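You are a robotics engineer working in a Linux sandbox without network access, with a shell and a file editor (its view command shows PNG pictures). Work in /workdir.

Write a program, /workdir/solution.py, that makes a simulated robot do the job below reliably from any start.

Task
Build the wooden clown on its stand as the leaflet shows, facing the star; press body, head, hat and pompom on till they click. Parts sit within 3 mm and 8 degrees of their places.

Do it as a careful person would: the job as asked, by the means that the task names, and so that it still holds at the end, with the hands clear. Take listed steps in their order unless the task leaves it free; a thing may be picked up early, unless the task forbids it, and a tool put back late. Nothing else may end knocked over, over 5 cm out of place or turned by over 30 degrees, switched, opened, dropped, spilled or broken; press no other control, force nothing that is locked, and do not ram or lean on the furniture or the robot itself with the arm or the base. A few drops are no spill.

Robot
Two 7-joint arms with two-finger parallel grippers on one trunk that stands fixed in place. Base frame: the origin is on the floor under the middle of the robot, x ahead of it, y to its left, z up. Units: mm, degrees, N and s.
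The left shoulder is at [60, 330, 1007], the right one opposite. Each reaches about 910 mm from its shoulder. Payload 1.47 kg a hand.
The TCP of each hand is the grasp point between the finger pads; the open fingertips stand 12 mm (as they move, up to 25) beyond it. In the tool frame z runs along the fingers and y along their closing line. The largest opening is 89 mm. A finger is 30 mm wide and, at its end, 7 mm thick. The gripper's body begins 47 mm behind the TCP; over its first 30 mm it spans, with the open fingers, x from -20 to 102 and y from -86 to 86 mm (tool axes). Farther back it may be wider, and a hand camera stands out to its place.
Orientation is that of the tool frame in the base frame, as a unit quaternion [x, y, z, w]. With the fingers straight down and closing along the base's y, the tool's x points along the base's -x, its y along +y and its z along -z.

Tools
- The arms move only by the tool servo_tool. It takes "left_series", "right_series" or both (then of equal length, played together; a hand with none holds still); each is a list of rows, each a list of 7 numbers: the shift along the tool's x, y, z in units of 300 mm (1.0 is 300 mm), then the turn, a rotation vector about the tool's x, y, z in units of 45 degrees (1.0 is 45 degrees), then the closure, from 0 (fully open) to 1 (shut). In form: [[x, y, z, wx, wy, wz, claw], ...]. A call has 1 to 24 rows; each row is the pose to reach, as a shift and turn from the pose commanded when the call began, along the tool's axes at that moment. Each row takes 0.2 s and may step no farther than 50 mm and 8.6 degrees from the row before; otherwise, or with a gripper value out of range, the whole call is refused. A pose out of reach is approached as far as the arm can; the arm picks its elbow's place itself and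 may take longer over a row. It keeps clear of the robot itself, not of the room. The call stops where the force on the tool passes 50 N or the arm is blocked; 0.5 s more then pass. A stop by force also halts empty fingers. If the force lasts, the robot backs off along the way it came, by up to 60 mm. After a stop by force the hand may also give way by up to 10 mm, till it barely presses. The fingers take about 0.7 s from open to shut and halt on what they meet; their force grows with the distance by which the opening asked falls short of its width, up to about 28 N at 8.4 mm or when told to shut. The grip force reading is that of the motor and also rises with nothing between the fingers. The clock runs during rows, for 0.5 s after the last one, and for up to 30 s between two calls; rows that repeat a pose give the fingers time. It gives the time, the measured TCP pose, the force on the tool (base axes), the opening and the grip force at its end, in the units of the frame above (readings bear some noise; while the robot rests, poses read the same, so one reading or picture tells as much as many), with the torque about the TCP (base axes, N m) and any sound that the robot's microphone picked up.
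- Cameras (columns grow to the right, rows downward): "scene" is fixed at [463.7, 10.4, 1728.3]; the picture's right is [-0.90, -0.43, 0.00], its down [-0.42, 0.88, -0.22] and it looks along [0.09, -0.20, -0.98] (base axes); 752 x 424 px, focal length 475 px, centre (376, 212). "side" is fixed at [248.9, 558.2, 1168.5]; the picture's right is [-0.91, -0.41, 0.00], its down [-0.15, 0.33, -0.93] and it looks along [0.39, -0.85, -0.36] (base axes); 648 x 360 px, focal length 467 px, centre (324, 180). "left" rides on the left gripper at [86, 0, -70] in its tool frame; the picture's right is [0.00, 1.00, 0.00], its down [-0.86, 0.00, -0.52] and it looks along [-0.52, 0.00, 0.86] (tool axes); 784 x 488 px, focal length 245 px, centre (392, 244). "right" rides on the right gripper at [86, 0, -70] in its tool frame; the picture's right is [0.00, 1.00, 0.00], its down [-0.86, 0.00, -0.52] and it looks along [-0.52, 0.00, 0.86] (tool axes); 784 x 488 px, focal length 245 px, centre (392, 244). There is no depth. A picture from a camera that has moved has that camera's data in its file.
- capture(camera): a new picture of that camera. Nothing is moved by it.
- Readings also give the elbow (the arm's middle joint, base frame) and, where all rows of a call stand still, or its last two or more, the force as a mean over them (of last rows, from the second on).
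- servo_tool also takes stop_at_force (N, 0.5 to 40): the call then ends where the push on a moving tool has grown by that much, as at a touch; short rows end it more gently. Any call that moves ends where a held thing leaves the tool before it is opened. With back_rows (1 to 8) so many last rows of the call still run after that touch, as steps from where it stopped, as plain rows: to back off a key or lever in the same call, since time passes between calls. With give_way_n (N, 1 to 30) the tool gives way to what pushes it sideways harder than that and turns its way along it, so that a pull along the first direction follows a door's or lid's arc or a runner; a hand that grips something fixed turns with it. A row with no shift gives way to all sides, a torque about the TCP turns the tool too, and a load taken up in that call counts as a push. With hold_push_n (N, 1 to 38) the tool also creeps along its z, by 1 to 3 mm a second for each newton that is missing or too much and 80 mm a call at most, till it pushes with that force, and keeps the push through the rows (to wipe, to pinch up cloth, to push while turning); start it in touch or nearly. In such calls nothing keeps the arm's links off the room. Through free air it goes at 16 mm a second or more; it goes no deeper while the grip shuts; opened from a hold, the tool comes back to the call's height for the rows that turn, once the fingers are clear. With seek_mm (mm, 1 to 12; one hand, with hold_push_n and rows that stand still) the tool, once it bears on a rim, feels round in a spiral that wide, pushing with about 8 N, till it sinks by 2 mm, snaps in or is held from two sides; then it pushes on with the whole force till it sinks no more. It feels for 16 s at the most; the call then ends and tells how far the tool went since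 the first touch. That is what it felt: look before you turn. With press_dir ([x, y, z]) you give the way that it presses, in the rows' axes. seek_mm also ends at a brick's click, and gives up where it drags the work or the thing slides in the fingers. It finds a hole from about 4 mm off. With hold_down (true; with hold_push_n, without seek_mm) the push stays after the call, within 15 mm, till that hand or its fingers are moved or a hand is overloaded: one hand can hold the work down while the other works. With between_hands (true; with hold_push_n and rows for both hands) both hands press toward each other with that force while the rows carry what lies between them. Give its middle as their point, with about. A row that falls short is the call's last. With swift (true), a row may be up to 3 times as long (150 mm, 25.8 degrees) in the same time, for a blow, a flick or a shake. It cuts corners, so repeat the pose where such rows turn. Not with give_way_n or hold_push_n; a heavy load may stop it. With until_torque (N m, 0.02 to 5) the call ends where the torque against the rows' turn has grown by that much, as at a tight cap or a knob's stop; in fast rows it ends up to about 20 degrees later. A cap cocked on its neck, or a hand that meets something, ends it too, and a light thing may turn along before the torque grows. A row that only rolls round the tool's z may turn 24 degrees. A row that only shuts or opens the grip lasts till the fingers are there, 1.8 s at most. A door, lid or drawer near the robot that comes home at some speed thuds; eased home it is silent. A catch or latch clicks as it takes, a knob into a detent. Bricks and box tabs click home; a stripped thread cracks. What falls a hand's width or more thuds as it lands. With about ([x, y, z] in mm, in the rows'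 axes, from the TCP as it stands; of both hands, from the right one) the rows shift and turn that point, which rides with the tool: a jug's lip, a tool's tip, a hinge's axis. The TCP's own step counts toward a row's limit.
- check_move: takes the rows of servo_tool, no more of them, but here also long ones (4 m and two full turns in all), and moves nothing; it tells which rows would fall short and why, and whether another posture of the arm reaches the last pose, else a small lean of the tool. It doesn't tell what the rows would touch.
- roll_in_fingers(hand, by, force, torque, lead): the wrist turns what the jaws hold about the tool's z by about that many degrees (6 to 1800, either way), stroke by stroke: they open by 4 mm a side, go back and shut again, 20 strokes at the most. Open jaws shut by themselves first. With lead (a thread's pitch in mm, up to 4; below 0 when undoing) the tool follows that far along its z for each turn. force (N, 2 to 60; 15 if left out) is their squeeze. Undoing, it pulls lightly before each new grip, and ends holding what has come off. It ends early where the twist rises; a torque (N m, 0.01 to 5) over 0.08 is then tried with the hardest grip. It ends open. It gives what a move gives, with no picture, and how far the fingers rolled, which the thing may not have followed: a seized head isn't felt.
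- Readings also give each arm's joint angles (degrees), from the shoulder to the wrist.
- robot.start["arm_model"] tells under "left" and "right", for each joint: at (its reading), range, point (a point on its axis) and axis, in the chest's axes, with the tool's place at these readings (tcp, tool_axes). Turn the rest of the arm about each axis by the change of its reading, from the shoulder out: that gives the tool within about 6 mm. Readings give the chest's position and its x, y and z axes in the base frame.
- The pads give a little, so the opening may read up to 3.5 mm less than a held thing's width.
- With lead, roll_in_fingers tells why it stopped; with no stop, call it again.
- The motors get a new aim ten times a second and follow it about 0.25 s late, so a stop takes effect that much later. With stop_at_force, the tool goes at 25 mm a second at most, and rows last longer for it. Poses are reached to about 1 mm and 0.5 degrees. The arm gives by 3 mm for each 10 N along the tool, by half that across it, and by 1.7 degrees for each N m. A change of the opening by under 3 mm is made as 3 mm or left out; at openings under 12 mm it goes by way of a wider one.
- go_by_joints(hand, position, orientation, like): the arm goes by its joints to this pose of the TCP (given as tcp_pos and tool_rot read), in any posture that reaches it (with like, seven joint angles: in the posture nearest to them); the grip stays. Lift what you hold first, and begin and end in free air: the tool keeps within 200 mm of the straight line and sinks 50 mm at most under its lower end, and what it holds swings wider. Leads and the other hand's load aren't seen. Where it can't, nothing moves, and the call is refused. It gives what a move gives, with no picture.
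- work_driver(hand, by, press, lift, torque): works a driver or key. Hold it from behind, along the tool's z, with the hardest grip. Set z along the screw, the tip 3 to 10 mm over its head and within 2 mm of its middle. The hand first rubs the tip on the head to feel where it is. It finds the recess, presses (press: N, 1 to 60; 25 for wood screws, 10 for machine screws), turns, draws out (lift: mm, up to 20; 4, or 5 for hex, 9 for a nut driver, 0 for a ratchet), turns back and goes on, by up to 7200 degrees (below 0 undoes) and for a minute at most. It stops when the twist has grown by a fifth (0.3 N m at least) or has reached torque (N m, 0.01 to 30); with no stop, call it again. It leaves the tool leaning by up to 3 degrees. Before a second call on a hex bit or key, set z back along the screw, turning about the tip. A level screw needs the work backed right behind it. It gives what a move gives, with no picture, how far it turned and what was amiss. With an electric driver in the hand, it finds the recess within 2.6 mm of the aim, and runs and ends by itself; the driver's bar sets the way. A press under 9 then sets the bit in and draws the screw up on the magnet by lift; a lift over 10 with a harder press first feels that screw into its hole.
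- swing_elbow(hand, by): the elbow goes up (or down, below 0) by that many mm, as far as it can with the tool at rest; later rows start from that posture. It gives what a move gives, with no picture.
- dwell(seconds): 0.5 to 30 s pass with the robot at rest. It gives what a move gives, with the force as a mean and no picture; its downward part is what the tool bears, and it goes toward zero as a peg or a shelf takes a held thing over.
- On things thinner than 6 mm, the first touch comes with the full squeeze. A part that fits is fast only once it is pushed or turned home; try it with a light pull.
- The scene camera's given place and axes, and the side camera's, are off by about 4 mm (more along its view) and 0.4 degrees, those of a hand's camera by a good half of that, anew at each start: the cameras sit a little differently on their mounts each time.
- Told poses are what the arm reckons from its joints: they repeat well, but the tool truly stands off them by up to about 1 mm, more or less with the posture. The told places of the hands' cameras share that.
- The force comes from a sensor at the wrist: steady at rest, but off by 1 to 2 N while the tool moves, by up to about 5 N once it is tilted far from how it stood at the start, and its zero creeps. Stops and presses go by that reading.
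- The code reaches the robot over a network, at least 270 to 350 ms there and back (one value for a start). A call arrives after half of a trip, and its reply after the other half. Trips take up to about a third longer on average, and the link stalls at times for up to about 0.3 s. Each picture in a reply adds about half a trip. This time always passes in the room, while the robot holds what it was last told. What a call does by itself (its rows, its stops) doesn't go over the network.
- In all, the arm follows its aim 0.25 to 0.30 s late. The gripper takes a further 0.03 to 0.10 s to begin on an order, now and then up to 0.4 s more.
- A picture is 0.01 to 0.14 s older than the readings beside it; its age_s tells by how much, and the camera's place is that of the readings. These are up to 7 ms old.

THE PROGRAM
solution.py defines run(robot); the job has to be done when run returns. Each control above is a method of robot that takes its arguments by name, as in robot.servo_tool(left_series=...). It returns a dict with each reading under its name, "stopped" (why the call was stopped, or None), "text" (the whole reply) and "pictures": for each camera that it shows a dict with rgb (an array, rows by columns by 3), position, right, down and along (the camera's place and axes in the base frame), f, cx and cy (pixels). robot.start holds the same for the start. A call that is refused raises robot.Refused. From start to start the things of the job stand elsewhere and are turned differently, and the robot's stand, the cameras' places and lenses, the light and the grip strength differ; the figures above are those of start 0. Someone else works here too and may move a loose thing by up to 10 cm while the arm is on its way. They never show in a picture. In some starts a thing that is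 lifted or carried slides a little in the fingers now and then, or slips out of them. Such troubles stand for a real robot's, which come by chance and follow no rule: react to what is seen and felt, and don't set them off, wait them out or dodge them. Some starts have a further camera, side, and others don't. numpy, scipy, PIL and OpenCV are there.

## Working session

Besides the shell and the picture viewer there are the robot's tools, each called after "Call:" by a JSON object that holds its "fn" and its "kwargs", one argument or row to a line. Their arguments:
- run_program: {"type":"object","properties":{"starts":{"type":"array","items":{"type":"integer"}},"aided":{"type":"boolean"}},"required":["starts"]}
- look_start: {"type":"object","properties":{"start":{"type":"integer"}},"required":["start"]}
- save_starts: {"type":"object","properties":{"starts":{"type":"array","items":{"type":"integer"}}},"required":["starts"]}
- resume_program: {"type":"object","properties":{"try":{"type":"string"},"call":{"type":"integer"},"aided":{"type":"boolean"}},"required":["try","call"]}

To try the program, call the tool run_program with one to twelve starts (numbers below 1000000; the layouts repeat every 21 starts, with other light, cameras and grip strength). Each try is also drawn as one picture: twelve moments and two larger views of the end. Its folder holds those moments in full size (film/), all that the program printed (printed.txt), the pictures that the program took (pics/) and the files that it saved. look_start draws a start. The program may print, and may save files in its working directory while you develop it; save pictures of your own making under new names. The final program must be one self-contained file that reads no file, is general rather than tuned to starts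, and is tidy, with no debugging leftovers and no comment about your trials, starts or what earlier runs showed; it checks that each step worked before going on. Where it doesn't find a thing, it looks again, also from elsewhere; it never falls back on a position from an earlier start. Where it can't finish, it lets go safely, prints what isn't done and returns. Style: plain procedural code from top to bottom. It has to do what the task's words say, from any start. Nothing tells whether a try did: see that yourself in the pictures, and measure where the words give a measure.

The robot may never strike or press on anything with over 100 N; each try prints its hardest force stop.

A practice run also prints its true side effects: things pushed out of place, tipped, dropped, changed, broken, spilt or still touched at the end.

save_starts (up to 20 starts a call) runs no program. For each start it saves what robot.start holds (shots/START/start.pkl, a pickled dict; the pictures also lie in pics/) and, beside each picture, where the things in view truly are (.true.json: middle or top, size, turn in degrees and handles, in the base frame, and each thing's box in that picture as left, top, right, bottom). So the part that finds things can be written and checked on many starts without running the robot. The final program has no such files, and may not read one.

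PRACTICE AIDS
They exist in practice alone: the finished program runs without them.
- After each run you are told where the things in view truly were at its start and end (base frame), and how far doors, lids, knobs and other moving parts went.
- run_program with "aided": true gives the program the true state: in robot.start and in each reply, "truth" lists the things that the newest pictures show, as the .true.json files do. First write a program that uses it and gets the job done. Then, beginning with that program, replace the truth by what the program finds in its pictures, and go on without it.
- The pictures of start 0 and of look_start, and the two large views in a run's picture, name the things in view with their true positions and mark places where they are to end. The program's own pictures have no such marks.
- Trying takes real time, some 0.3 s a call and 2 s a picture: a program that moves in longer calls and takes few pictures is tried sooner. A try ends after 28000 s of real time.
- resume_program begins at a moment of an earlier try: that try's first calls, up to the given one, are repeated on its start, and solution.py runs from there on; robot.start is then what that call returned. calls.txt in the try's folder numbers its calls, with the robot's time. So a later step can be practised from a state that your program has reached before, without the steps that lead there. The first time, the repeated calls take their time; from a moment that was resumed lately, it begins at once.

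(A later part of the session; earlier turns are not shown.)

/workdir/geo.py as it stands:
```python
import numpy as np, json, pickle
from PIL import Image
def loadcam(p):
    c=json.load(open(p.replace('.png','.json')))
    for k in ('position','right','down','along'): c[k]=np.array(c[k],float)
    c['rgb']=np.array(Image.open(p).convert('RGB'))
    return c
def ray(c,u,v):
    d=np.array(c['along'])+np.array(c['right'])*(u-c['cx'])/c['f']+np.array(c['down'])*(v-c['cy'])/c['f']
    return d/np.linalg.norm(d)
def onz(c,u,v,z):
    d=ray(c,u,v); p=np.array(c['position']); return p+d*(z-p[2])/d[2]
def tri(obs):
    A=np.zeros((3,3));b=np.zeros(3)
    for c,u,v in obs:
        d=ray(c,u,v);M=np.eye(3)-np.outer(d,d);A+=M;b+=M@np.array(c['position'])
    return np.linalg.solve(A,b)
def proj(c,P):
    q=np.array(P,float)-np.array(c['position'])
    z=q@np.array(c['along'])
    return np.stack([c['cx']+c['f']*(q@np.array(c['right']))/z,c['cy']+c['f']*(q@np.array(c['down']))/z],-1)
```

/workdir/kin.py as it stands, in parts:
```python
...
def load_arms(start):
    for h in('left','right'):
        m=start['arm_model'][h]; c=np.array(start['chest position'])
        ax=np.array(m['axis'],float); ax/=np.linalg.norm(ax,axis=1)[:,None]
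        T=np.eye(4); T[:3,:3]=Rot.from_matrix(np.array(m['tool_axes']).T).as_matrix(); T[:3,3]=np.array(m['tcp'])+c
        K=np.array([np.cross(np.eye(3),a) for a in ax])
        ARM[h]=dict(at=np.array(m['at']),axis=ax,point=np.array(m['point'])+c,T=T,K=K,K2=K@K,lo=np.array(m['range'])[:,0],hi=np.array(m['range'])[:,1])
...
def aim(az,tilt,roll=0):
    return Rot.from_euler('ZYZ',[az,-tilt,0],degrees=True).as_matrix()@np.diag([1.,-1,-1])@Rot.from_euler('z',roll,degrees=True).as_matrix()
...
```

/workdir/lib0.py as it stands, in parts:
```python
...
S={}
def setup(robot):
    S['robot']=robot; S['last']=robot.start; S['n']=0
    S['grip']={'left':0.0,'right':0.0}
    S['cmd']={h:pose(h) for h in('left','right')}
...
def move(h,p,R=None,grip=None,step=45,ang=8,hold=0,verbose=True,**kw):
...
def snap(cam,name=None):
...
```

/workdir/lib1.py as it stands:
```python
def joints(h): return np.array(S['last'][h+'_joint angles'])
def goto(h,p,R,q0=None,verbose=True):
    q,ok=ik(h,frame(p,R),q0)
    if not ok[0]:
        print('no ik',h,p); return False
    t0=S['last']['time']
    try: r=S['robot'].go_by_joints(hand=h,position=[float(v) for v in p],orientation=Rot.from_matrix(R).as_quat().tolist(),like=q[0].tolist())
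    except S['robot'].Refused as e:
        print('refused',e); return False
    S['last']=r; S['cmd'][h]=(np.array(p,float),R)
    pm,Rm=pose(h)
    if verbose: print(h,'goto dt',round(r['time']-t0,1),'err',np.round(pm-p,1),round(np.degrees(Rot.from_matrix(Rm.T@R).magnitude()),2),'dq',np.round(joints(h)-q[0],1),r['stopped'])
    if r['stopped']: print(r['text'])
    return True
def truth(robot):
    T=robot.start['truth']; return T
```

```bash
cd /workdir; head -60 runs/004_start12/printed.txt | cut -c1-250; cat > mont.py <<'E'
import sys
from PIL import Image
out=sys.argv[1]; cols=int(sys.argv[2]); fs=sys.argv[3:]
ims=[Image.open(f).convert('RGB') for f in fs]
w=max(i.width for i in ims);h=max(i.height for i in ims)
W=Image.new('RGB',(w*cols,h*((len(ims)+cols-1)//cols)))
for k,i in enumerate(ims): W.paste(i,((k%cols)*w,(k//cols)*h))
W.save(out)
E
cd runs/004_start12; python3 ../../mont.py /tmp/a.png 2 grip0.png grip1.png grip2.png grip3.png grip0_1.0.png own0_0.75.png
```

```text
left goto dt 3.4 err [-0.3 -0.3  0.4] 0.25 dq [-0.3  0.   0.3 -0.2  1.   0.5 -0.9] None
right goto dt 5.0 err [ 0.  -0.2 -0.3] 0.26 dq [-1.2 -0.2  1.1  0.3  1.1 -0.6 -0.8] None
time: 8.4
left_tcp_pos: [519.9, 120.0, 1000.2]
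left_tool_rot: [0.893, -0.241, 0.368, 0.099]
left_force: [-0.1, 0.3, -0.5]
left_moment: [-0.05, -0.04, -0.03]
left_width: 88.9
left_grasp_force: 0.1
left_joint angles: [34.6, -14.6, -7.7, 147.6, 20.6, 2.3, -24.1]
left_elbow: [45.0, 349.1, 1303.9]
right_tcp_pos: [520.0, -200.2, 999.7]
right_tool_rot: [0.924, 0.001, 0.383, -0.002]
right_force: [-0.3, 0.3, -0.2]
right_moment: [-0.05, -0.05, -0.04]
right_width: 88.9
right_grasp_force: 0.2
right_joint angles: [0.2, -20.7, 13.4, 149.7, -40.8, 8.5, 52.9]
right_elbow: [4.0, -318.0, 1299.0]
chest position: [0.0, -0.0, 1007.0]
chest axes: [[1.0, 0.0, -0.0001], [0.0, 1.0, 0.0], [0.0001, 0.0, 1.0]]
right hand would fall short: row 1 (row 1: the arm is stretched; short by 29.0 mm and 0.0 degrees; no clear posture reaches the last pose from here)
every row is in reach
left goto dt 3.7 err [ 0.1 -0.1  0.7] 0.34 dq [ 2.8 -0.  -2.7 -0.1 -0.6 -0.3  0.7] None
right goto dt 2.3 err [ 0.1  0.2 -0.1] 0.24 dq [-0.2  0.1  0.2 -0.2 -0.2  0.3  0. ] None
right t 17.6 at [600.1 -90.1 930. ] err [ 0.1 -0.1  0. ] 0.13 F [-0.3, -0.3, 0.2] w 44.6 0.0 q [22.8, 12.8, 0.7, 114.3, 3.7, 33.2, -9.3] None []
right t 21.5 at [600.1 -90.1 930. ] err [ 0.1 -0.1  0. ] 0.13 F [-0.3, -0.1, 0.1] w 21.6 0.1 q [22.8, 12.8, 0.7, 114.3, 3.7, 33.2, -9.3] None []
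right t 25.4 at [600.1 -90.1 930. ] err [ 0.1 -0.1  0. ] 0.13 F [-0.3, -0.3, 0.2] w 0.0 22.9 q [22.8, 12.8, 0.7, 114.3, 3.7, 33.2, -9.3] None []
right t 29.4 at [600.1 -90.1 930. ] err [ 0.1 -0.1  0. ] 0.13 F [-0.4, -0.3, 0.1] w 88.9 0.2 q [22.8, 12.8, 0.7, 114.3, 3.7, 33.2, -9.3] None []
right goto dt 2.9 err [-0.2 -0.1  0. ] 0.11 dq [-0.1 -0.   0.1  0.   0.3  0.1 -0.4] None
right t 35.5 at [599.7 -90.1 929.9] err [-0.3 -0.1 -0.1] 0.24 F [0.3, -0.2, 0.5] w 44.3 0.1 q [22.9, 12.7, 0.5, 114.5, 4.1, 33.1, 80.2] None []
right t 39.4 at [599.7 -90.1 929.9] err [-0.3 -0.1 -0.1] 0.24 F [0.1, -0.2, 0.4] w 22.3 0.2 q [22.9, 12.7, 0.5, 114.5, 4.1, 33.1, 80.2] None []
right t 43.1 at [599.7 -90.1 929.9] err [-0.3 -0.1 -0.1] 0.24 F [0.2, 0.0, 0.3] w 0.0 20.6 q [22.9, 12.7, 0.5, 114.5, 4.1, 33.1, 80.2] None []
right t 47.4 at [599.7 -90.2 929.8] err [-0.3 -0.2 -0.2] 0.24 F [0.2, -0.1, 0.4] w 88.9 0.1 q [22.9, 12.7, 0.5, 114.5, 4.1, 33.1, 80.2] None []
right goto dt 4.6 err [ 0.   0.1 -0.3] 0.22 dq [-1.6 -0.   1.7  0.3 -0.4 -0.4  0.3] None
right goto dt 6.7 err [ 0.3 -0.3  0.4] 0.24 dq [ 1.8  0.1 -1.9 -0.3  0.8  0.4 -0.6] None
left goto dt 4.2 err [0.1 0.2 0. ] 0.23 dq [-0.3 -0.   0.2  0.   0.4 -0.1 -0.6] None
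right goto dt 2.6 err [-0.1  0.1 -0.4] 0.18 dq [ 1.9  0.1 -2.   0.1  0.7 -0.2 -0.5] None
right goto dt 3.6 err [ 0.1  1.1 -0.1] 0.27 dq [-0.1  0.1 -0.9 -0.1 -6.3  0.1  5.5] None
right goto dt 2.8 err [-0.2  0.6 -0.3] 0.28 dq [-1.  -0.1  1.2  0.3 -0.8 -0.5  0.6] None
right goto dt 4.3 err [-0.1  0.1 -0.1] 0.12 dq [ 3.  -0.  -3.5  0.1  1.6 -0.1 -1.1] None
right goto dt 5.4 err [0.4 0.1 0.1] 0.18 dq [-2.6  0.1  2.9 -0.2 -1.4  0.1  1. ] None
right goto dt 6.7 err [-0.2  0.3  0.5] 0.25 dq [ 2.3  0.  -2.9 -0.   1.7  0.1 -1.2] None
right goto dt 5.1 err [-0.2 -0.1 -0.3] 0.33 dq [-0.2  0.  -0.1  0.1 -0.5 -0.2  0.2] None
right goto dt 3.4 err [-0.3  0.1 -0.2] 0.21 dq [ 1.6 -0.  -1.6  0.1  0.1 -0.2 -0. ] None
right t 99.9 at [ 686.1 -149.1  835.6] err [0.5 0.1 0.6] 0.35 F [-0.3, 0.3, 0.0] w 88.9 0.0 q [15.4, 32.2, 0.7, 121.3, -0.3, -18.7, -0.2] None []
right t 105.4 at [ 632.2 -164.1  850.2] err [-0.6  0.3  0.2] 0.23 F [-0.3, 0.1, 0.3] w 88.9 0.1 q [15.7, 40.1, 0.6, 134.6, 0.1, -64.5, -0.6] None []
right t 111.0 at [ 760.8 -308.6  799.8] err [-0.2 -0.1 -0.2] 0.08 F [-0.1, 0.1, 0.3] w 88.9 0.2 q [2.3, 43.6, -1.2, 107.7, -3.0, -16.4, 3.2] None []
right t 116.5 at [ 705.9 -309.9  816.2] err [-0.1  0.2  1.2] 0.13 F [-0.1, 0.3, 0.1] w 88.9 0.1 q [1.8, 49.9, 0.0, 121.0, 0.1, -60.9, 0.1] None []
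right t 122.4 at [636.  -57.7 880.2] err [-0.4  0.7  0.2] 0.2 F [0.1, 0.3, -0.1] w 88.9 0.0 q [24.4, 23.7, 1.5, 125.3, 3.0, -14.1, -2.8] None []
right t 127.8 at [587.  -81.8 895.1] err [0.3 0.  0.1] 0.18 F [0.2, -0.1, 0.0] w 88.9 0.2 q [25.3, 30.3, 0.0, 140.5, 0.4, -60.7, -0.2] None []
right t 133.1 at [ 599.4 -115.5  835.4] err [0.3 0.  0.4] 0.18 F [-0.3, 0.3, 0.5] w 88.9 0.2 q [22.0, 23.9, -0.6, 137.0, -0.9, -26.1, 0.7] None []
right t 138.8 at [ 548.4 -136.3  850.2] err [ 0.4 -0.4  0.2] 0.26 F [0.1, 0.1, 0.5] w 88.9 0.0 q [21.5, 36.8, 0.0, 147.8, -0.4, -74.6, 0.2] None []
right t 144.4 at [791.4 -87.5 800.7] err [0.6 0.2 0.7] 0.14 F [0.2, 0.1, 0.1] w 88.9 0.1 q [18.0, 53.5, 0.4, 87.5, -0.5, -6.0, 0.2] None []
right t 150.2 at [ 738.6 -104.6  815. ] err [0.  0.4 0. ] 0.37 F [-0.1, -0.1, 0.1] w 88.9 0.1 q [18.0, 56.1, 0.1, 104.9, -0.6, -50.9, 0.3] None []
right t 155.7 at [ 550.4 -440.6  799.9] err [ 0.   0.1 -0.1] 0.25 F [0.0, -0.1, 0.0] w 88.9 0.1 q [-11.8, 23.7, -1.2, 151.1, -0.8, -40.0, 0.9] None []
right t 161.4 at [ 496.1 -428.9  815. ] err [-0.6 -0.3  0. ] 0.12 F [-0.2, 0.0, -0.1] w 88.9 0.2 q [-11.6, 45.6, -1.3, 156.4, -0.2, -92.1, 1.0] None []
right t 167.4 at [ 579.7 -218.   800.2] err [0.4 0.2 0.2] 0.12 F [-0.3, 0.2, 0.0] w 88.9 0.1 q [10.1, 25.9, 2.5, 145.4, 1.6, -36.4, -1.9] None []
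right t 172.8 at [ 525.5 -229.9  814.7] err [-0.1 -0.2 -0.3] 0.11 F [0.0, 0.0, 0.1] w 88.9 0.0 q [11.9, 44.7, 0.4, 152.2, 0.2, -86.7, -0.2] None []
right t 178.6 at [ 732.5 -231.3  835. ] err [ 0.3 -0.1  0. ] 0.2 F [0.1, 0.4, 0.6] w 88.9 0.1 q [8.4, 35.7, -0.2, 114.5, -0.7, -15.5, 0.6] None []
```

View /tmp/a.png

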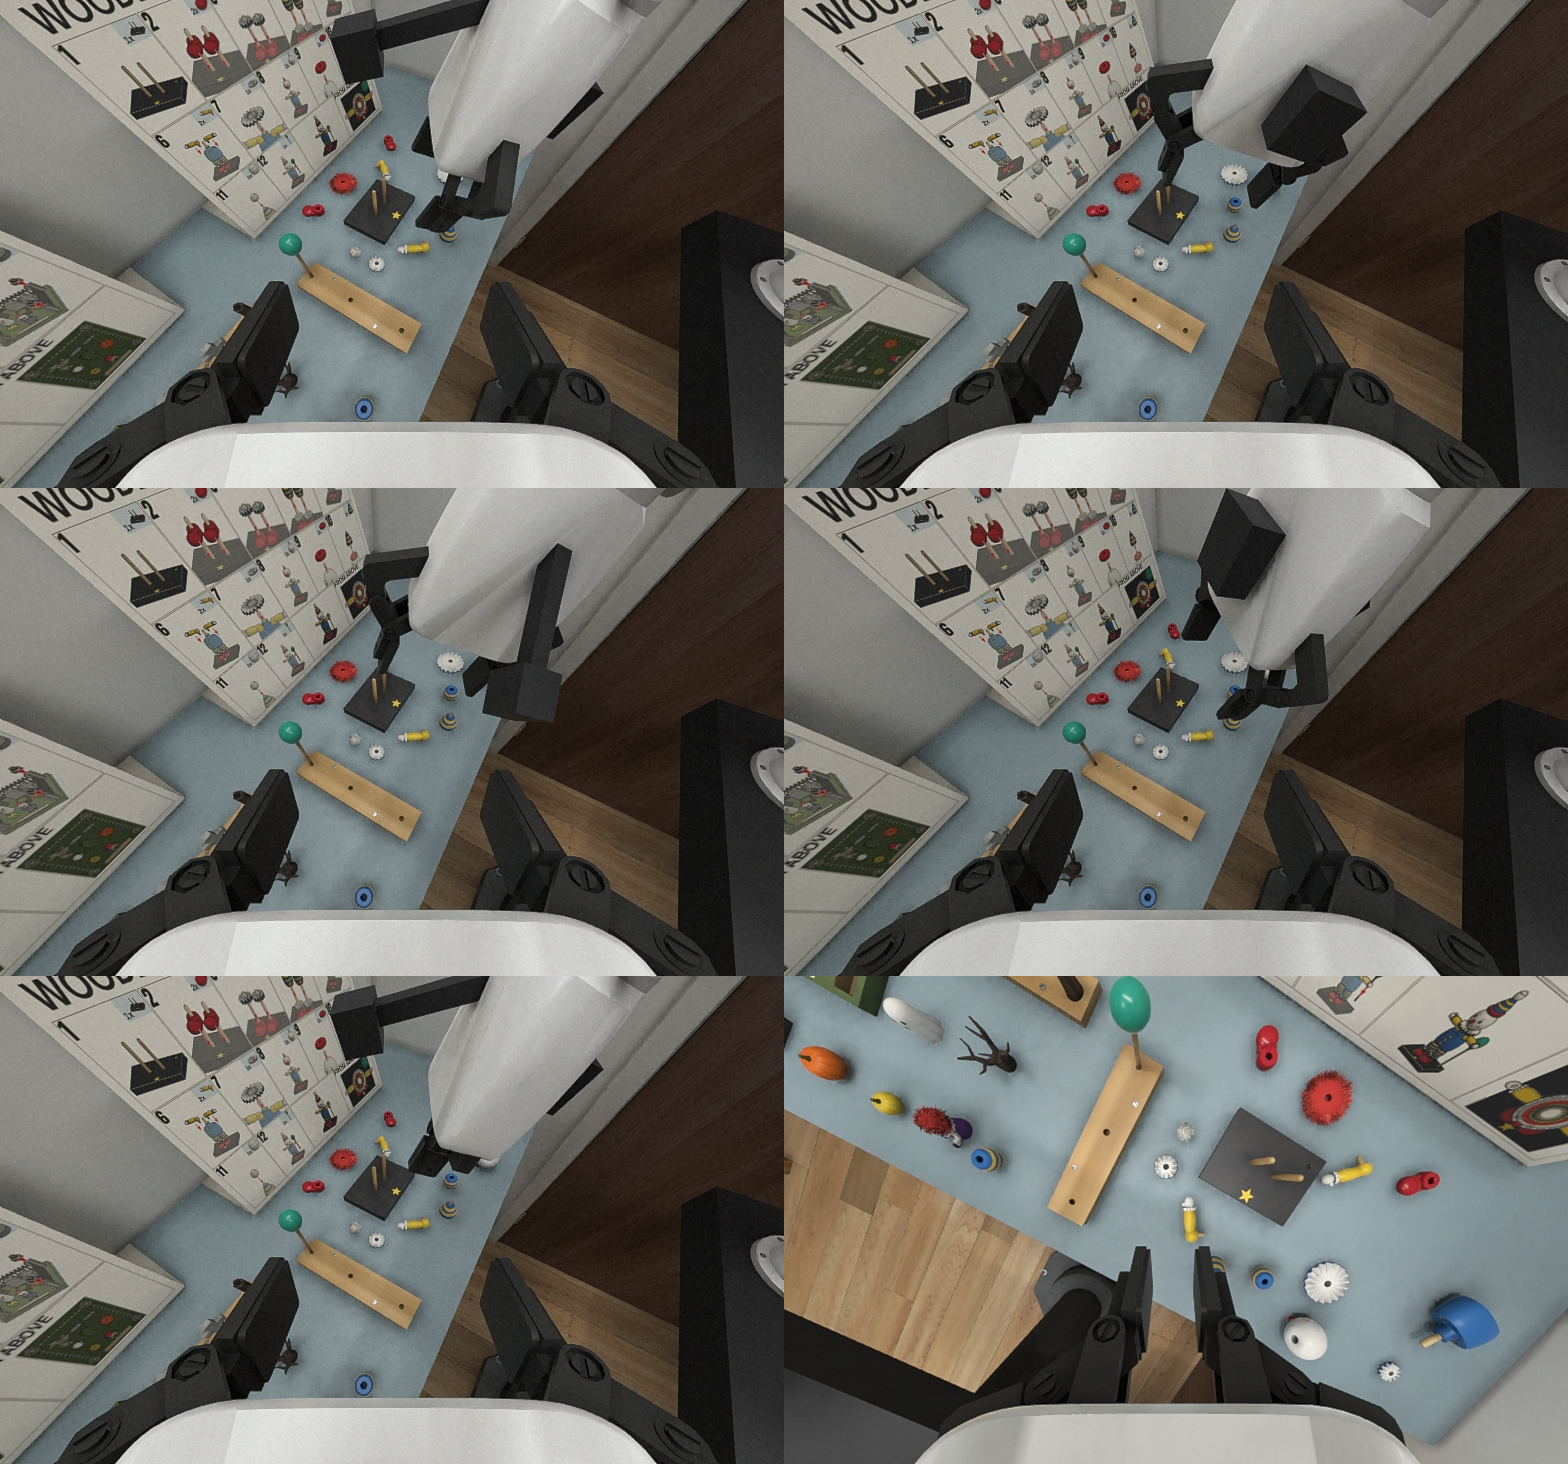

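```bash
cd /workdir; cat > crops.py <<'E'
import sys,glob,cv2
from geo import *
def crop(c,P,half,size=380):
    uv=proj(c,P); d=(np.array(P)-c['position'])@c['along']; r=half*c['f']/d
    M=np.array([[2*r/size,0,uv[0]-r-0.5],[0,2*r/size,uv[1]-r-0.5]])
    return cv2.warpAffine(c['rgb'],M,(size,size),flags=cv2.INTER_CUBIC|cv2.WARP_INVERSE_MAP)
def sheet(ims,cols,out='/tmp/a.png'):
    h,w=ims[0].shape[:2]
    W=np.zeros((h*((len(ims)+cols-1)//cols),w*cols,3),np.uint8)
    for k,i in enumerate(ims): W[(k//cols)*h:(k//cols+1)*h,(k%cols)*w:(k%cols+1)*w]=i
    Image.fromarray(W).save(out)
E
python3 - <<'E'
from crops import *
import os
ims=[]
for f in sorted(glob.glob('runs/004_start12/*_[01].png')):
    n=os.path.basename(f)[:-6]
    if n.startswith('grip') or n.startswith('own'): continue
    c=loadcam(f); base=n.rstrip('0123456789')
    cand=[t for t in c['truth'] if base in t['name']]
    t=min(cand,key=lambda t:np.linalg.norm(np.array(t['centre'][:2])-c['right_tcp_pos'][:2]))
    print(f,t)
    ims.append(crop(c,t['centre'],max(t['size'])*0.7+3,300))
sheet(ims,6)
E
```

```text
runs/004_start12/arm4_0.png {'name': 'clown arm', 'centre': [613.0, -110.0, 745.0], 'size': [52.0, 16.0, 25.0], 'yaw': 32.0, 'tilt': 67, 'foot_top_z': [731.0, 760.0]}
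runs/004_start12/arm4_1.png {'name': 'clown arm', 'centre': [613.0, -110.0, 745.0], 'size': [52.0, 16.0, 25.0], 'yaw': 32.0, 'tilt': 67, 'foot_top_z': [731.0, 760.0]}
runs/004_start12/arm8_0.png {'name': 'clown arm', 'centre': [747.0, -229.0, 745.0], 'size': [52.0, 16.0, 25.0], 'yaw': 134.0, 'tilt': 67, 'foot_top_z': [731.0, 760.0]}
runs/004_start12/arm8_1.png {'name': 'clown arm', 'centre': [747.0, -229.0, 745.0], 'size': [52.0, 16.0, 25.0], 'yaw': 134.0, 'tilt': 67, 'foot_top_z': [731.0, 760.0]}
runs/004_start12/bead7_0.png {'name': 'striped leg bead', 'centre': [594.0, -215.0, 752.0], 'size': [26.0, 26.0, 24.0], 'yaw': -74.0, 'tilt': 0, 'foot_top_z': [740.0, 764.0]}
runs/004_start12/bead7_1.png {'name': 'striped leg bead', 'centre': [594.0, -215.0, 752.0], 'size': [26.0, 26.0, 24.0], 'yaw': -74.0, 'tilt': 0, 'foot_top_z': [740.0, 764.0]}
runs/004_start12/body12_0.png {'name': 'clown body', 'centre': [654.0, -451.0, 759.0], 'size': [57.0, 38.0, 76.0], 'yaw': -116.0, 'tilt': 90, 'foot_top_z': [740.0, 778.0]}
runs/004_start12/body12_1.png {'name': 'clown body', 'centre': [654.0, -451.0, 759.0], 'size': [57.0, 38.0, 76.0], 'yaw': -116.0, 'tilt': 90, 'foot_top_z': [740.0, 778.0]}
runs/004_start12/frill2_0.png {'name': 'ankle frill', 'centre': [650.0, -52.0, 744.0], 'size': [26.0, 26.0, 8.0], 'yaw': -60.0, 'tilt': 0, 'foot_top_z': [740.0, 748.0]}
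runs/004_start12/frill2_1.png {'name': 'ankle frill', 'centre': [650.0, -52.0, 744.0], 'size': [26.0, 26.0, 8.0], 'yaw': -60.0, 'tilt': 0, 'foot_top_z': [740.0, 748.0]}
runs/004_start12/frill6_0.png {'name': 'ankle frill', 'centre': [565.0, -444.0, 744.0], 'size': [26.0, 26.0, 8.0], 'yaw': -180.0, 'tilt': 0, 'foot_top_z': [740.0, 748.0]}
runs/004_start12/frill6_1.png {'name': 'ankle frill', 'centre': [565.0, -444.0, 744.0], 'size': [26.0, 26.0, 8.0], 'yaw': -180.0, 'tilt': 0, 'foot_top_z': [740.0, 748.0]}
runs/004_start12/hat14_0.png {'name': 'clown hat', 'centre': [573.0, -162.0, 756.0], 'size': [29.0, 29.0, 33.0], 'yaw': 29.0, 'tilt': 0, 'foot_top_z': [740.0, 773.0]}
runs/004_start12/hat14_1.png {'name': 'clown hat', 'centre': [573.0, -162.0, 756.0], 'size': [29.0, 29.0, 33.0], 'yaw': 29.0, 'tilt': 0, 'foot_top_z': [740.0, 773.0]}
runs/004_start12/head13_0.png {'name': 'clown head', 'centre': [560.0, -306.0, 756.0], 'size': [46.0, 52.0, 60.0], 'yaw': 2.0, 'tilt': 116, 'foot_top_z': [713.0, 800.0]}
runs/004_start12/head13_1.png {'name': 'clown head', 'centre': [560.0, -306.0, 756.0], 'size': [46.0, 52.0, 60.0], 'yaw': 2.0, 'tilt': 116, 'foot_top_z': [713.0, 800.0]}
runs/004_start12/pompom15_0.png {'name': 'pompom', 'centre': [693.0, -51.0, 748.0], 'size': [17.0, 17.0, 16.0], 'yaw': 95.0, 'tilt': 0, 'foot_top_z': [740.0, 756.0]}
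runs/004_start12/pompom15_1.png {'name': 'pompom', 'centre': [693.0, -51.0, 748.0], 'size': [17.0, 17.0, 16.0], 'yaw': 95.0, 'tilt': 0, 'foot_top_z': [740.0, 756.0]}
runs/004_start12/ring10_0.png {'name': 'yarn hair ring', 'centre': [798.0, -166.0, 744.0], 'size': [44.0, 44.0, 8.0], 'yaw': -35.0, 'tilt': 0, 'foot_top_z': [740.0, 748.0]}
runs/004_start12/ring10_1.png {'name': 'yarn hair ring', 'centre': [798.0, -166.0, 744.0], 'size': [44.0, 44.0, 8.0], 'yaw': -35.0, 'tilt': 0, 'foot_top_z': [740.0, 748.0]}
runs/004_start12/ruff9_0.png {'name': 'neck ruff', 'centre': [626.0, -293.0, 744.0], 'size': [53.0, 53.0, 8.0], 'yaw': -80.0, 'tilt': 0, 'foot_top_z': [740.0, 748.0]}
runs/004_start12/ruff9_1.png {'name': 'neck ruff', 'centre': [626.0, -293.0, 744.0], 'size': [53.0, 53.0, 8.0], 'yaw': -80.0, 'tilt': 0, 'foot_top_z': [740.0, 748.0]}
runs/004_start12/shoe1_0.png {'name': 'clown shoe', 'centre': [776.0, -308.0, 747.0], 'size': [23.0, 41.0, 13.0], 'yaw': -132.0, 'tilt': 0, 'foot_top_z': [740.0, 753.0]}
runs/004_start12/shoe1_1.png {'name': 'clown shoe', 'centre': [776.0, -308.0, 747.0], 'size': [23.0, 41.0, 13.0], 'yaw': -132.0, 'tilt': 0, 'foot_top_z': [740.0, 753.0]}
runs/004_start12/shoe5_0.png {'name': 'clown shoe', 'centre': [805.0, -83.0, 747.0], 'size': [23.0, 41.0, 13.0], 'yaw': 122.0, 'tilt': 0, 'foot_top_z': [740.0, 753.0]}
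runs/004_start12/shoe5_1.png {'name': 'clown shoe', 'centre': [805.0, -83.0, 747.0], 'size': [23.0, 41.0, 13.0], 'yaw': 122.0, 'tilt': 0, 'foot_top_z': [740.0, 753.0]}
runs/004_start12/stand0_0.png {'name': 'doll stand', 'centre': [724.0, -126.0, 777.0], 'size': [112.0, 84.0, 74.0], 'yaw': -90.0, 'tilt': 0, 'foot_top_z': [740.0, 814.0]}
runs/004_start12/stand0_1.png {'name': 'doll stand', 'centre': [724.0, -126.0, 777.0], 'size': [112.0, 84.0, 74.0], 'yaw': -90.0, 'tilt': 0, 'foot_top_z': [740.0, 814.0]}
```

View /tmp/a.png

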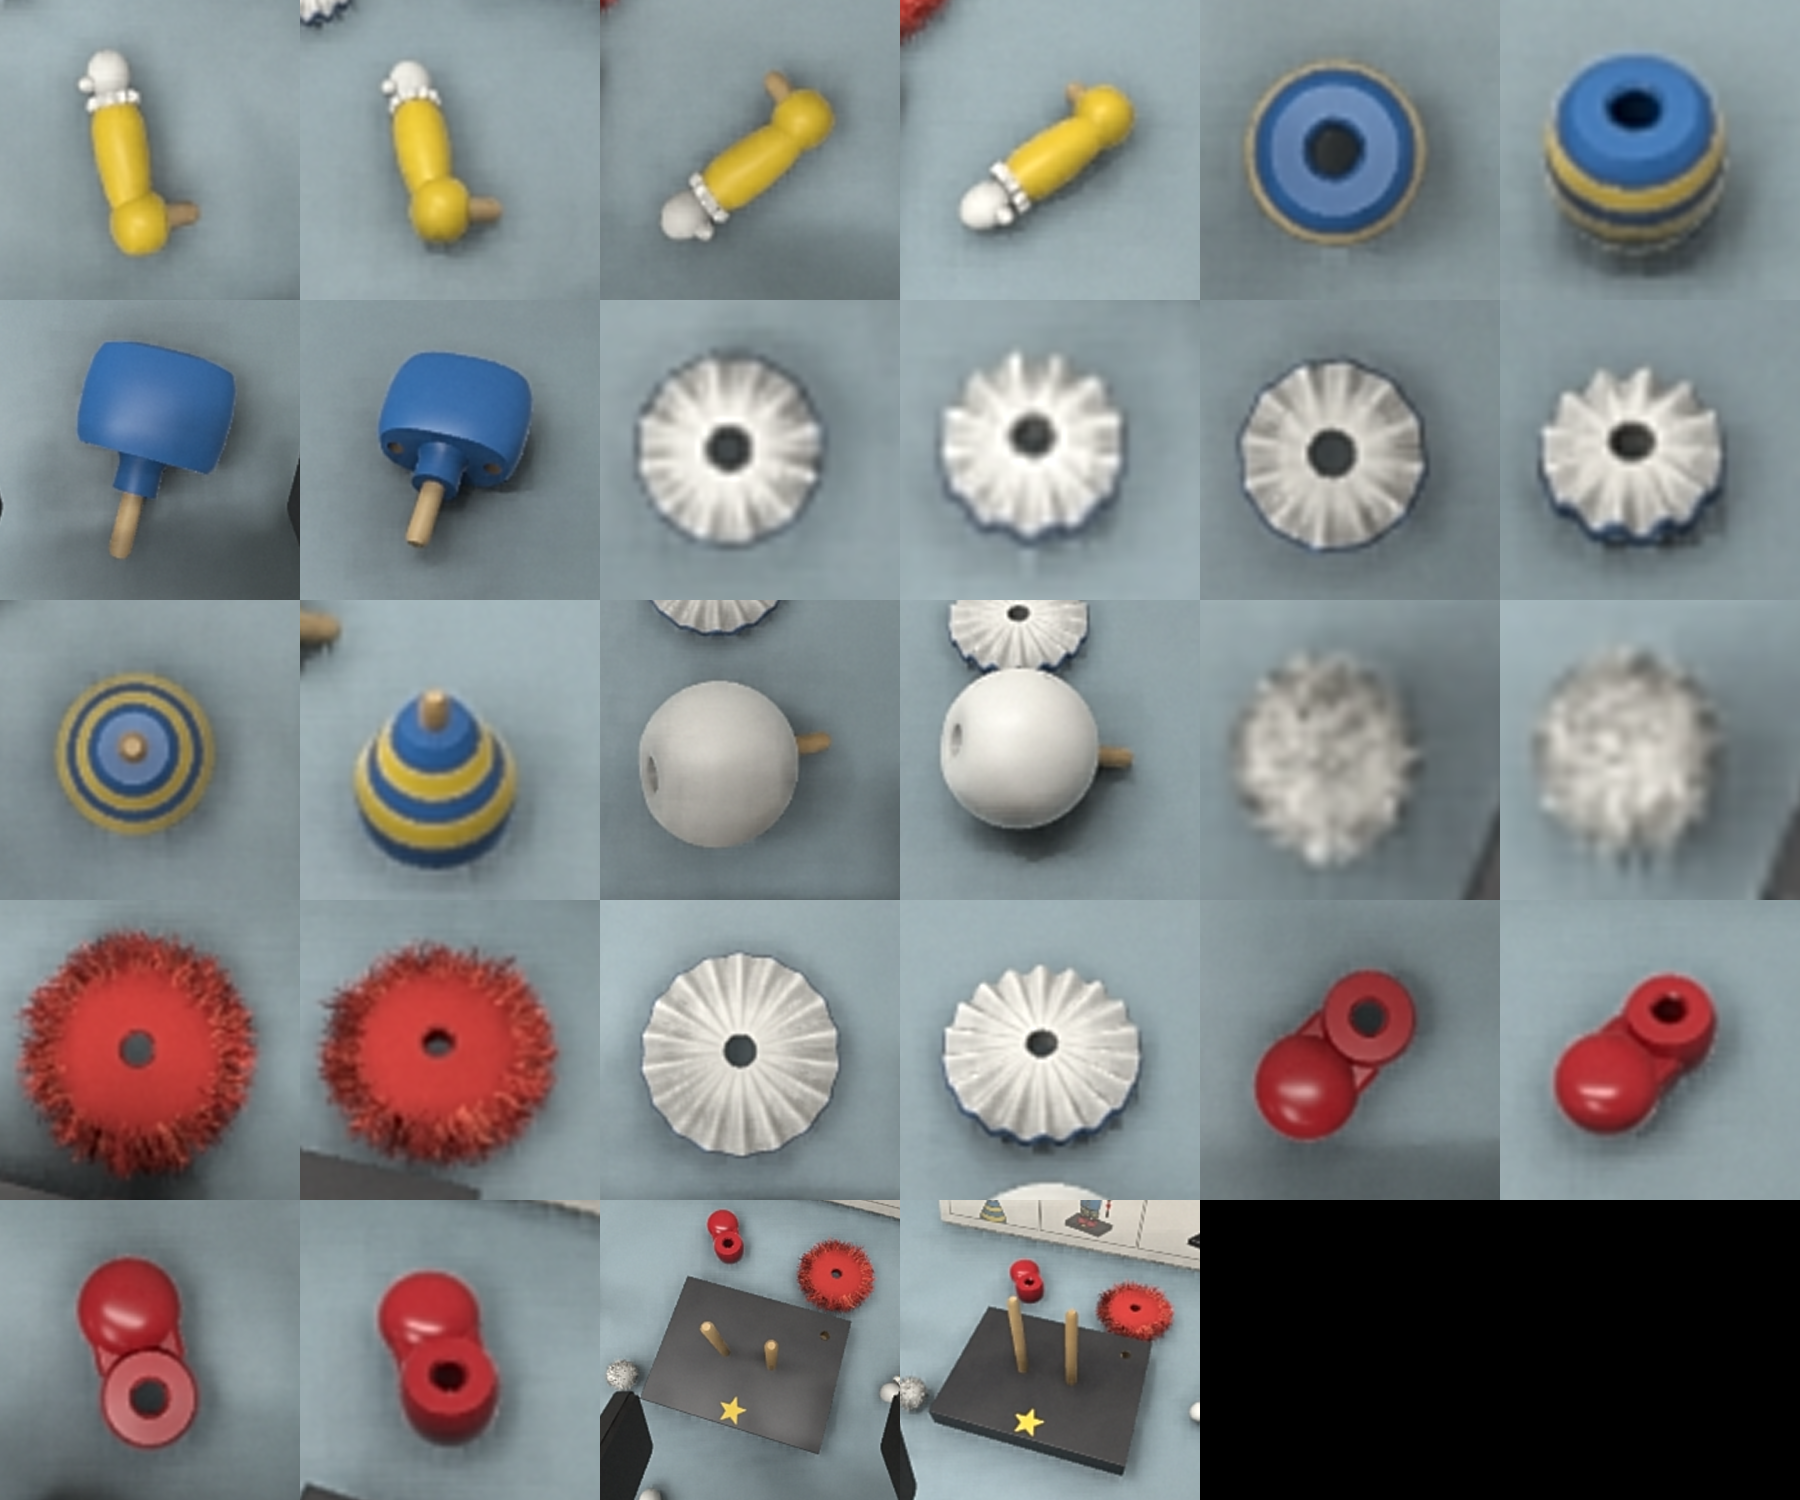

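```bash
cd /workdir; cat > ba_dev.py <<'E'
import cv2,glob,sys,time
from geo import *
from scipy.spatial.transform import Rotation as Rot
from scipy.optimize import least_squares
np.set_printoptions(precision=2,suppress=True,linewidth=160)
def camT(c):
    T=np.eye(4); T[:3,:3]=Rot.from_matrix(np.array([c['right'],c['down'],c['along']]).T).as_matrix(); T[:3,3]=c['position']; return T
def toolT(c,h):
    T=np.eye(4); T[:3,:3]=Rot.from_quat(c[h+'_tool_rot']).as_matrix(); T[:3,3]=c[h+'_tcp_pos']; return T
def d6(x):
    T=np.eye(4);T[:3,:3]=Rot.from_rotvec(x[3:]).as_matrix();T[:3,3]=x[:3];return T
def matches(cs):
    sift=cv2.SIFT_create(contrastThreshold=0.02); F=[]
    for c in cs:
        g=cv2.cvtColor(c['rgb'],cv2.COLOR_RGB2GRAY); m=np.full(g.shape,255,np.uint8); m[400:]=0; m[280:,150:310]=0; m[280:,475:640]=0
        k,d=sift.detectAndCompute(g,m); F.append((np.array([p.pt for p in k])+0.25,d))
    out=[]
    for i in range(len(cs)):
        for j in range(i):
            ms=cv2.BFMatcher().knnMatch(F[i][1],F[j][1],k=2)
            for a,b in ms:
                if a.distance<0.7*b.distance: out.append((i,j,*F[i][0][a.queryIdx],*F[j][0][a.trainIdx]))
    return np.array(out)
def resid(M,Ts,f,cx,cy):
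    i=M[:,0].astype(int);j=M[:,1].astype(int)
    a=np.c_[(M[:,2]-cx)/f,(M[:,3]-cy)/f,np.ones(len(M))];b=np.c_[(M[:,4]-cx)/f,(M[:,5]-cy)/f,np.ones(len(M))]
    A=np.einsum('nij,nj->ni',Ts[i,:3,:3],a);B=np.einsum('nij,nj->ni',Ts[j,:3,:3],b);t=Ts[j,:3,3]-Ts[i,:3,3]
    la=np.einsum('nji,nj->ni',Ts[i,:3,:3],np.cross(B,t));lb=np.einsum('nji,nj->ni',Ts[j,:3,:3],np.cross(t,A))
    return f*np.sum(np.cross(A,B)*t,1)/np.sqrt((la[:,:2]**2).sum(1)+(lb[:,:2]**2).sum(1)+1e-9)
if __name__=='__main__':
    fs=sorted(glob.glob('runs/004_start12/cal*.png'))+sorted(f for f in glob.glob('runs/004_start12/*_[01].png') if 'own' not in f and 'grip' not in f)
    cs=[loadcam(f) for f in fs]
    for c in cs[:4]: print(np.linalg.inv(toolT(c,'right'))@camT(c))
    M=matches(cs); T0=np.array([camT(c) for c in cs]); f=cs[0]['f']
    r=resid(M,T0,f,392,244); print(len(M),np.median(abs(r))); M=M[abs(r)<10]
    s=least_squares(lambda x:resid(M,T0@d6(x),f,392,244),np.zeros(6),loss='cauchy',f_scale=0.5,x_scale=[1,1,1,.004,.004,.004])
    print(s.x[:3],np.degrees(s.x[3:]),np.median(abs(s.fun)))
    s2=least_squares(lambda x:resid(M,T0@d6(x[:6]),f+x[6],392+x[7],244+x[8]),np.zeros(9),loss='cauchy',f_scale=0.5,x_scale=[1,1,1,.004,.004,.004,1,1,1])
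    print(s2.x[:3],np.degrees(s2.x[3:6]),s2.x[6:],np.median(abs(s2.fun)))
    M=M[abs(s.fun)<3]
    n=len(cs)
    def fun(x):
        Ts=np.array([T0[i]@d6(x[:6])@d6(x[6+6*i:12+6*i]*[1,1,1,.004,.004,.004]) for i in range(n)])
        return np.r_[resid(M,Ts,f,392,244),x[6:]*0.4]
    s3=least_squares(fun,np.r_[s.x,np.zeros(6*n)],loss='soft_l1',f_scale=0.5,x_scale=[1,1,1,.004,.004,.004]+[1]*(6*n),max_nfev=12)
    print(s3.x[:3],np.degrees(s3.x[3:6]),np.median(abs(s3.fun[:len(M)])))
    for i in range(n): print(fs[i],s3.x[6+6*i:9+6*i],np.degrees(s3.x[9+6*i:12+6*i]*.004),np.sum((M[:,0]==i)|(M[:,1]==i)))
E
time python3 ba_dev.py
```

```text
[[ -0.    -0.86  -0.52  85.61]
 [  1.    -0.    -0.    -0.1 ]
 [ -0.    -0.52   0.86 -70.4 ]
 [  0.     0.     0.     1.  ]]
[[ -0.    -0.86  -0.52  85.53]
 [  1.    -0.    -0.     1.  ]
 [  0.    -0.52   0.86 -70.33]
 [  0.     0.     0.     1.  ]]
[[ -0.    -0.86  -0.52  85.76]
 [  1.    -0.     0.    -0.09]
 [ -0.    -0.52   0.86 -70.85]
 [  0.     0.     0.     1.  ]]
[[  0.    -0.86  -0.52  85.59]
 [  1.     0.     0.     0.04]
 [  0.    -0.52   0.86 -70.38]
 [  0.     0.     0.     1.  ]]
43521 0.8957168276249219
[ 1.87 -1.04 -3.16] [-0.   -0.08  0.08] 0.22809728386509662
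[ 2.11 -1.12 -2.97] [ 0.02 -0.06  0.09] [-0.13  0.37 -0.18] 0.22454052179221498
[ 1.67 -0.95 -3.17] [ 0.03 -0.06  0.1 ] 0.1727143244664046
runs/004_start12/cal0.png [ 0.28 -0.14 -0.07] [-0.08 -0.03 -0.04] 2445
runs/004_start12/cal1.png [-0.14  0.02 -0.17] [-0.04 -0.01  0.02] 1262
runs/004_start12/cal2.png [ 0.33 -0.08 -0.08] [-0.06 -0.03 -0.01] 1257
runs/004_start12/cal3.png [-0.08  0.18 -0.13] [-0.02  0.05  0.05] 1979
runs/004_start12/cal4.png [ 0.09 -0.1  -0.05] [-0.04 -0.01 -0.01] 1159
runs/004_start12/cal5.png [-0.05 -0.31  0.19] [-0.08  0.01  0.02] 1745
runs/004_start12/cal6.png [-0.16 -0.33 -0.19] [-0.06 -0.    0.02] 3047
runs/004_start12/arm4_0.png [-0.08  0.08  0.22] [0.08 0.01 0.02] 961
runs/004_start12/arm4_1.png [ 0.04 -0.1  -0.03] [-0.02 -0.03  0.  ] 3321
runs/004_start12/arm8_0.png [ 0.03 -0.19  0.02] [-0.03  0.03 -0.01] 1660
runs/004_start12/arm8_1.png [-0.06  0.32  0.25] [ 0.02 -0.04 -0.  ] 3162
runs/004_start12/bead7_0.png [-0.28  0.01 -0.41] [-0.01  0.04  0.04] 515
runs/004_start12/bead7_1.png [-0.    0.04  0.24] [ 0.02 -0.02 -0.  ] 2383
runs/004_start12/body12_0.png [ 0.19  0.39 -0.09] [ 0.09  0.05 -0.04] 155
runs/004_start12/body12_1.png [0.34 0.2  0.08] [ 0.05 -0.02 -0.  ] 852
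runs/004_start12/frill2_0.png [-0.08  0.3  -0.02] [0.09 0.02 0.  ] 1522
runs/004_start12/frill2_1.png [-0.5   0.15  0.04] [0.05 0.02 0.  ] 3099
runs/004_start12/frill6_0.png [-0.9   0.73 -0.21] [-0.01  0.16  0.14] 133
runs/004_start12/frill6_1.png [ 0.16 -0.19 -0.02] [-0.02 -0.03 -0.02] 1024
runs/004_start12/hat14_0.png [-0.25  0.33  0.38] [0.12 0.01 0.02] 495
runs/004_start12/hat14_1.png [-0.13 -0.25 -0.03] [ 0.   -0.02  0.01] 2514
runs/004_start12/head13_0.png [-0.5  -0.74 -0.09] [-0.19  0.09  0.01] 317
runs/004_start12/head13_1.png [ 0.33 -0.26  0.05] [-0.03 -0.07 -0.02] 1844
runs/004_start12/pompom15_0.png [-0.05  0.53  0.01] [ 0.13  0.02 -0.03] 1561
runs/004_start12/pompom15_1.png [-0.12  0.01  0.01] [-0.02 -0.   -0.01] 3130
runs/004_start12/ring10_0.png [ 0.04 -0.    0.12] [-0.02  0.01  0.05] 971
runs/004_start12/ring10_1.png [0.14 0.32 0.12] [ 0.07 -0.01  0.  ] 3371
runs/004_start12/ruff9_0.png [-0.26 -0.39 -0.5 ] [-0.05  0.12 -0.01] 439
runs/004_start12/ruff9_1.png [0.09 0.01 0.25] [ 0.05 -0.05 -0.01] 2025
runs/004_start12/shoe1_0.png [ 0.83 -0.37 -0.01] [-0.09 -0.18 -0.09] 724
runs/004_start12/shoe1_1.png [ 0.23 -0.16  0.08] [-0.04 -0.04 -0.01] 1892
runs/004_start12/shoe5_0.png [ 0.16 -0.08  0.15] [ 0.08 -0.03 -0.11] 563
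runs/004_start12/shoe5_1.png [0.04 0.15 0.  ] [0.04 0.01 0.  ] 2303
runs/004_start12/stand0_0.png [ 0.09 -0.02  0.03] [ 0.01 -0.02  0.  ] 1472
runs/004_start12/stand0_1.png [ 0.2  -0.01 -0.16] [-0.04 -0.02  0.  ] 3794
real	0m39.959s
user	0m42.551s
sys	0m2.188s
```

```bash
cd /workdir
cat > e4.py <<'E'
def tipz(w): return 12+np.sqrt(55**2-(35.465-(88.9-w)/2)**2)-42.04
def run(robot):
    setup(robot); load_arms(robot.start)
    goto('left',[450,300,1050],aim(0,30)); goto('right',[520,-300,1000],aim(0,45))
    k=0
    for p,az,t,roll in (([650,-150,950],0,45,0),([650,-350,950],0,45,0),([650,-250,950],30,20,0),([650,-250,950],0,10,90),([650,-250,950],0,10,-90),([700,-250,950],0,10,160),([600,-100,900],20,75,0)):
        goto('right',p,aim(az,t,roll),verbose=False); snap('right',f'calR{k}');k+=1
    goto('right',[520,-300,1000],aim(0,45))
    for p,az,t,roll in (([650,150,980],0,45,0),([650,-50,980],-30,45,0),([650,50,980],-30,20,0),([650,50,980],0,10,90),([650,50,980],0,10,-90),([700,100,980],0,10,-160),([600,0,940],-20,75,0)):
        goto('left',p,aim(az,t,roll),verbose=False); snap('left',f'calL{k}');k+=1
    P=np.array([580,-120,1000.])
    RL=aim(-75,90); pl=P-105*RL[:,2]-RL@np.array([85.6,0,-70.4])
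    goto('left',pl+[0,80,0],RL); move('left',pl,RL)
    T=truth(robot)
    for i in (14,7,6,1,12,13,9,10,15,8):
        r=robot.capture(camera='scene'); t0=T[i]
        t=min([u for u in r['truth']+[dict(t0,centre=[t0['centre'][0]+150,t0['centre'][1],0])] if u['name']==t0['name']],key=lambda u:np.linalg.norm(np.array(u['centre'][:2])-t0['centre'][:2]))
        if t['centre'][2]==0: t=t0
        c=np.array(t['centre'],float); nm=t['name'].split()[-1]
        az=np.degrees(np.arctan2(c[1]+330,c[0]-60)); tilt=45; w=t['size'][0]; zc=741.5
        if nm=='shoe': az=(t['yaw']+90+90)%180-90
        if nm=='body': az=(t['yaw']+90+90)%180-90; zc=748; c[:2]+=np.array([-np.sin(np.radians(t['yaw'])),np.cos(np.radians(t['yaw']))])*14; tilt=20
        if nm=='head': az=0; zc=750; c[1]+=8; tilt=20
        if nm=='arm': az=(t['yaw']+90)%180-90; w=16; tilt=30
        if nm=='pompom': az=-10; tilt=30
        if nm in('body','head'): c[:2]-=9*np.array([np.cos(np.radians(az)),np.sin(np.radians(az))])
        R=aim(az,tilt); corner=np.array([-15,0,tipz(w)]); p=np.array([c[0],c[1],zc])-R@corner
        print('==',nm,t,az)
        wo=min(88,w+16)
        S['grip']['right']=1-wo/88.9
        if not goto('right',p+[0,0,140],R): continue
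        move('right',p+[0,0,40],R,verbose=False); snap('right',nm+'_pre')
        move('right',p,R,step=15,stop_at_force=6)
        move('right',p,R,grip=1.0,hold=3); snap('right',nm+'_held0')
        move('right',p+[0,0,150],R); snap('right',nm+'_held1')
        inh=R.T@(np.array(t['centre'])-p)
        for j,(a,tt,roll) in enumerate(((60,45,0),(95,45,0),(95,10,0),(95,95,0),(95,125,0))):
            Q=aim(a,tt,roll)
            if j==0: goto('right',P-Q@inh+[0,-60,0],Q)
            move('right',P-Q@inh,Q,verbose=j==4); snap('left',f'{nm}_side{j}')
        Q=aim(60,45); move('right',P-Q@inh+[0,-60,0],Q,verbose=False)
        goto('right',p+[0,0,150],R); move('right',p+[0,0,1],R,step=30); snap('right',nm+'_held2')
        move('right',p+[0,0,1],R,grip=1-wo/88.9,hold=3,verbose=False); move('right',p+[0,0,140],R,verbose=False)
E
cat lib0.py kin.py lib1.py e4.py > solution.py
```

```text
(no output)
```

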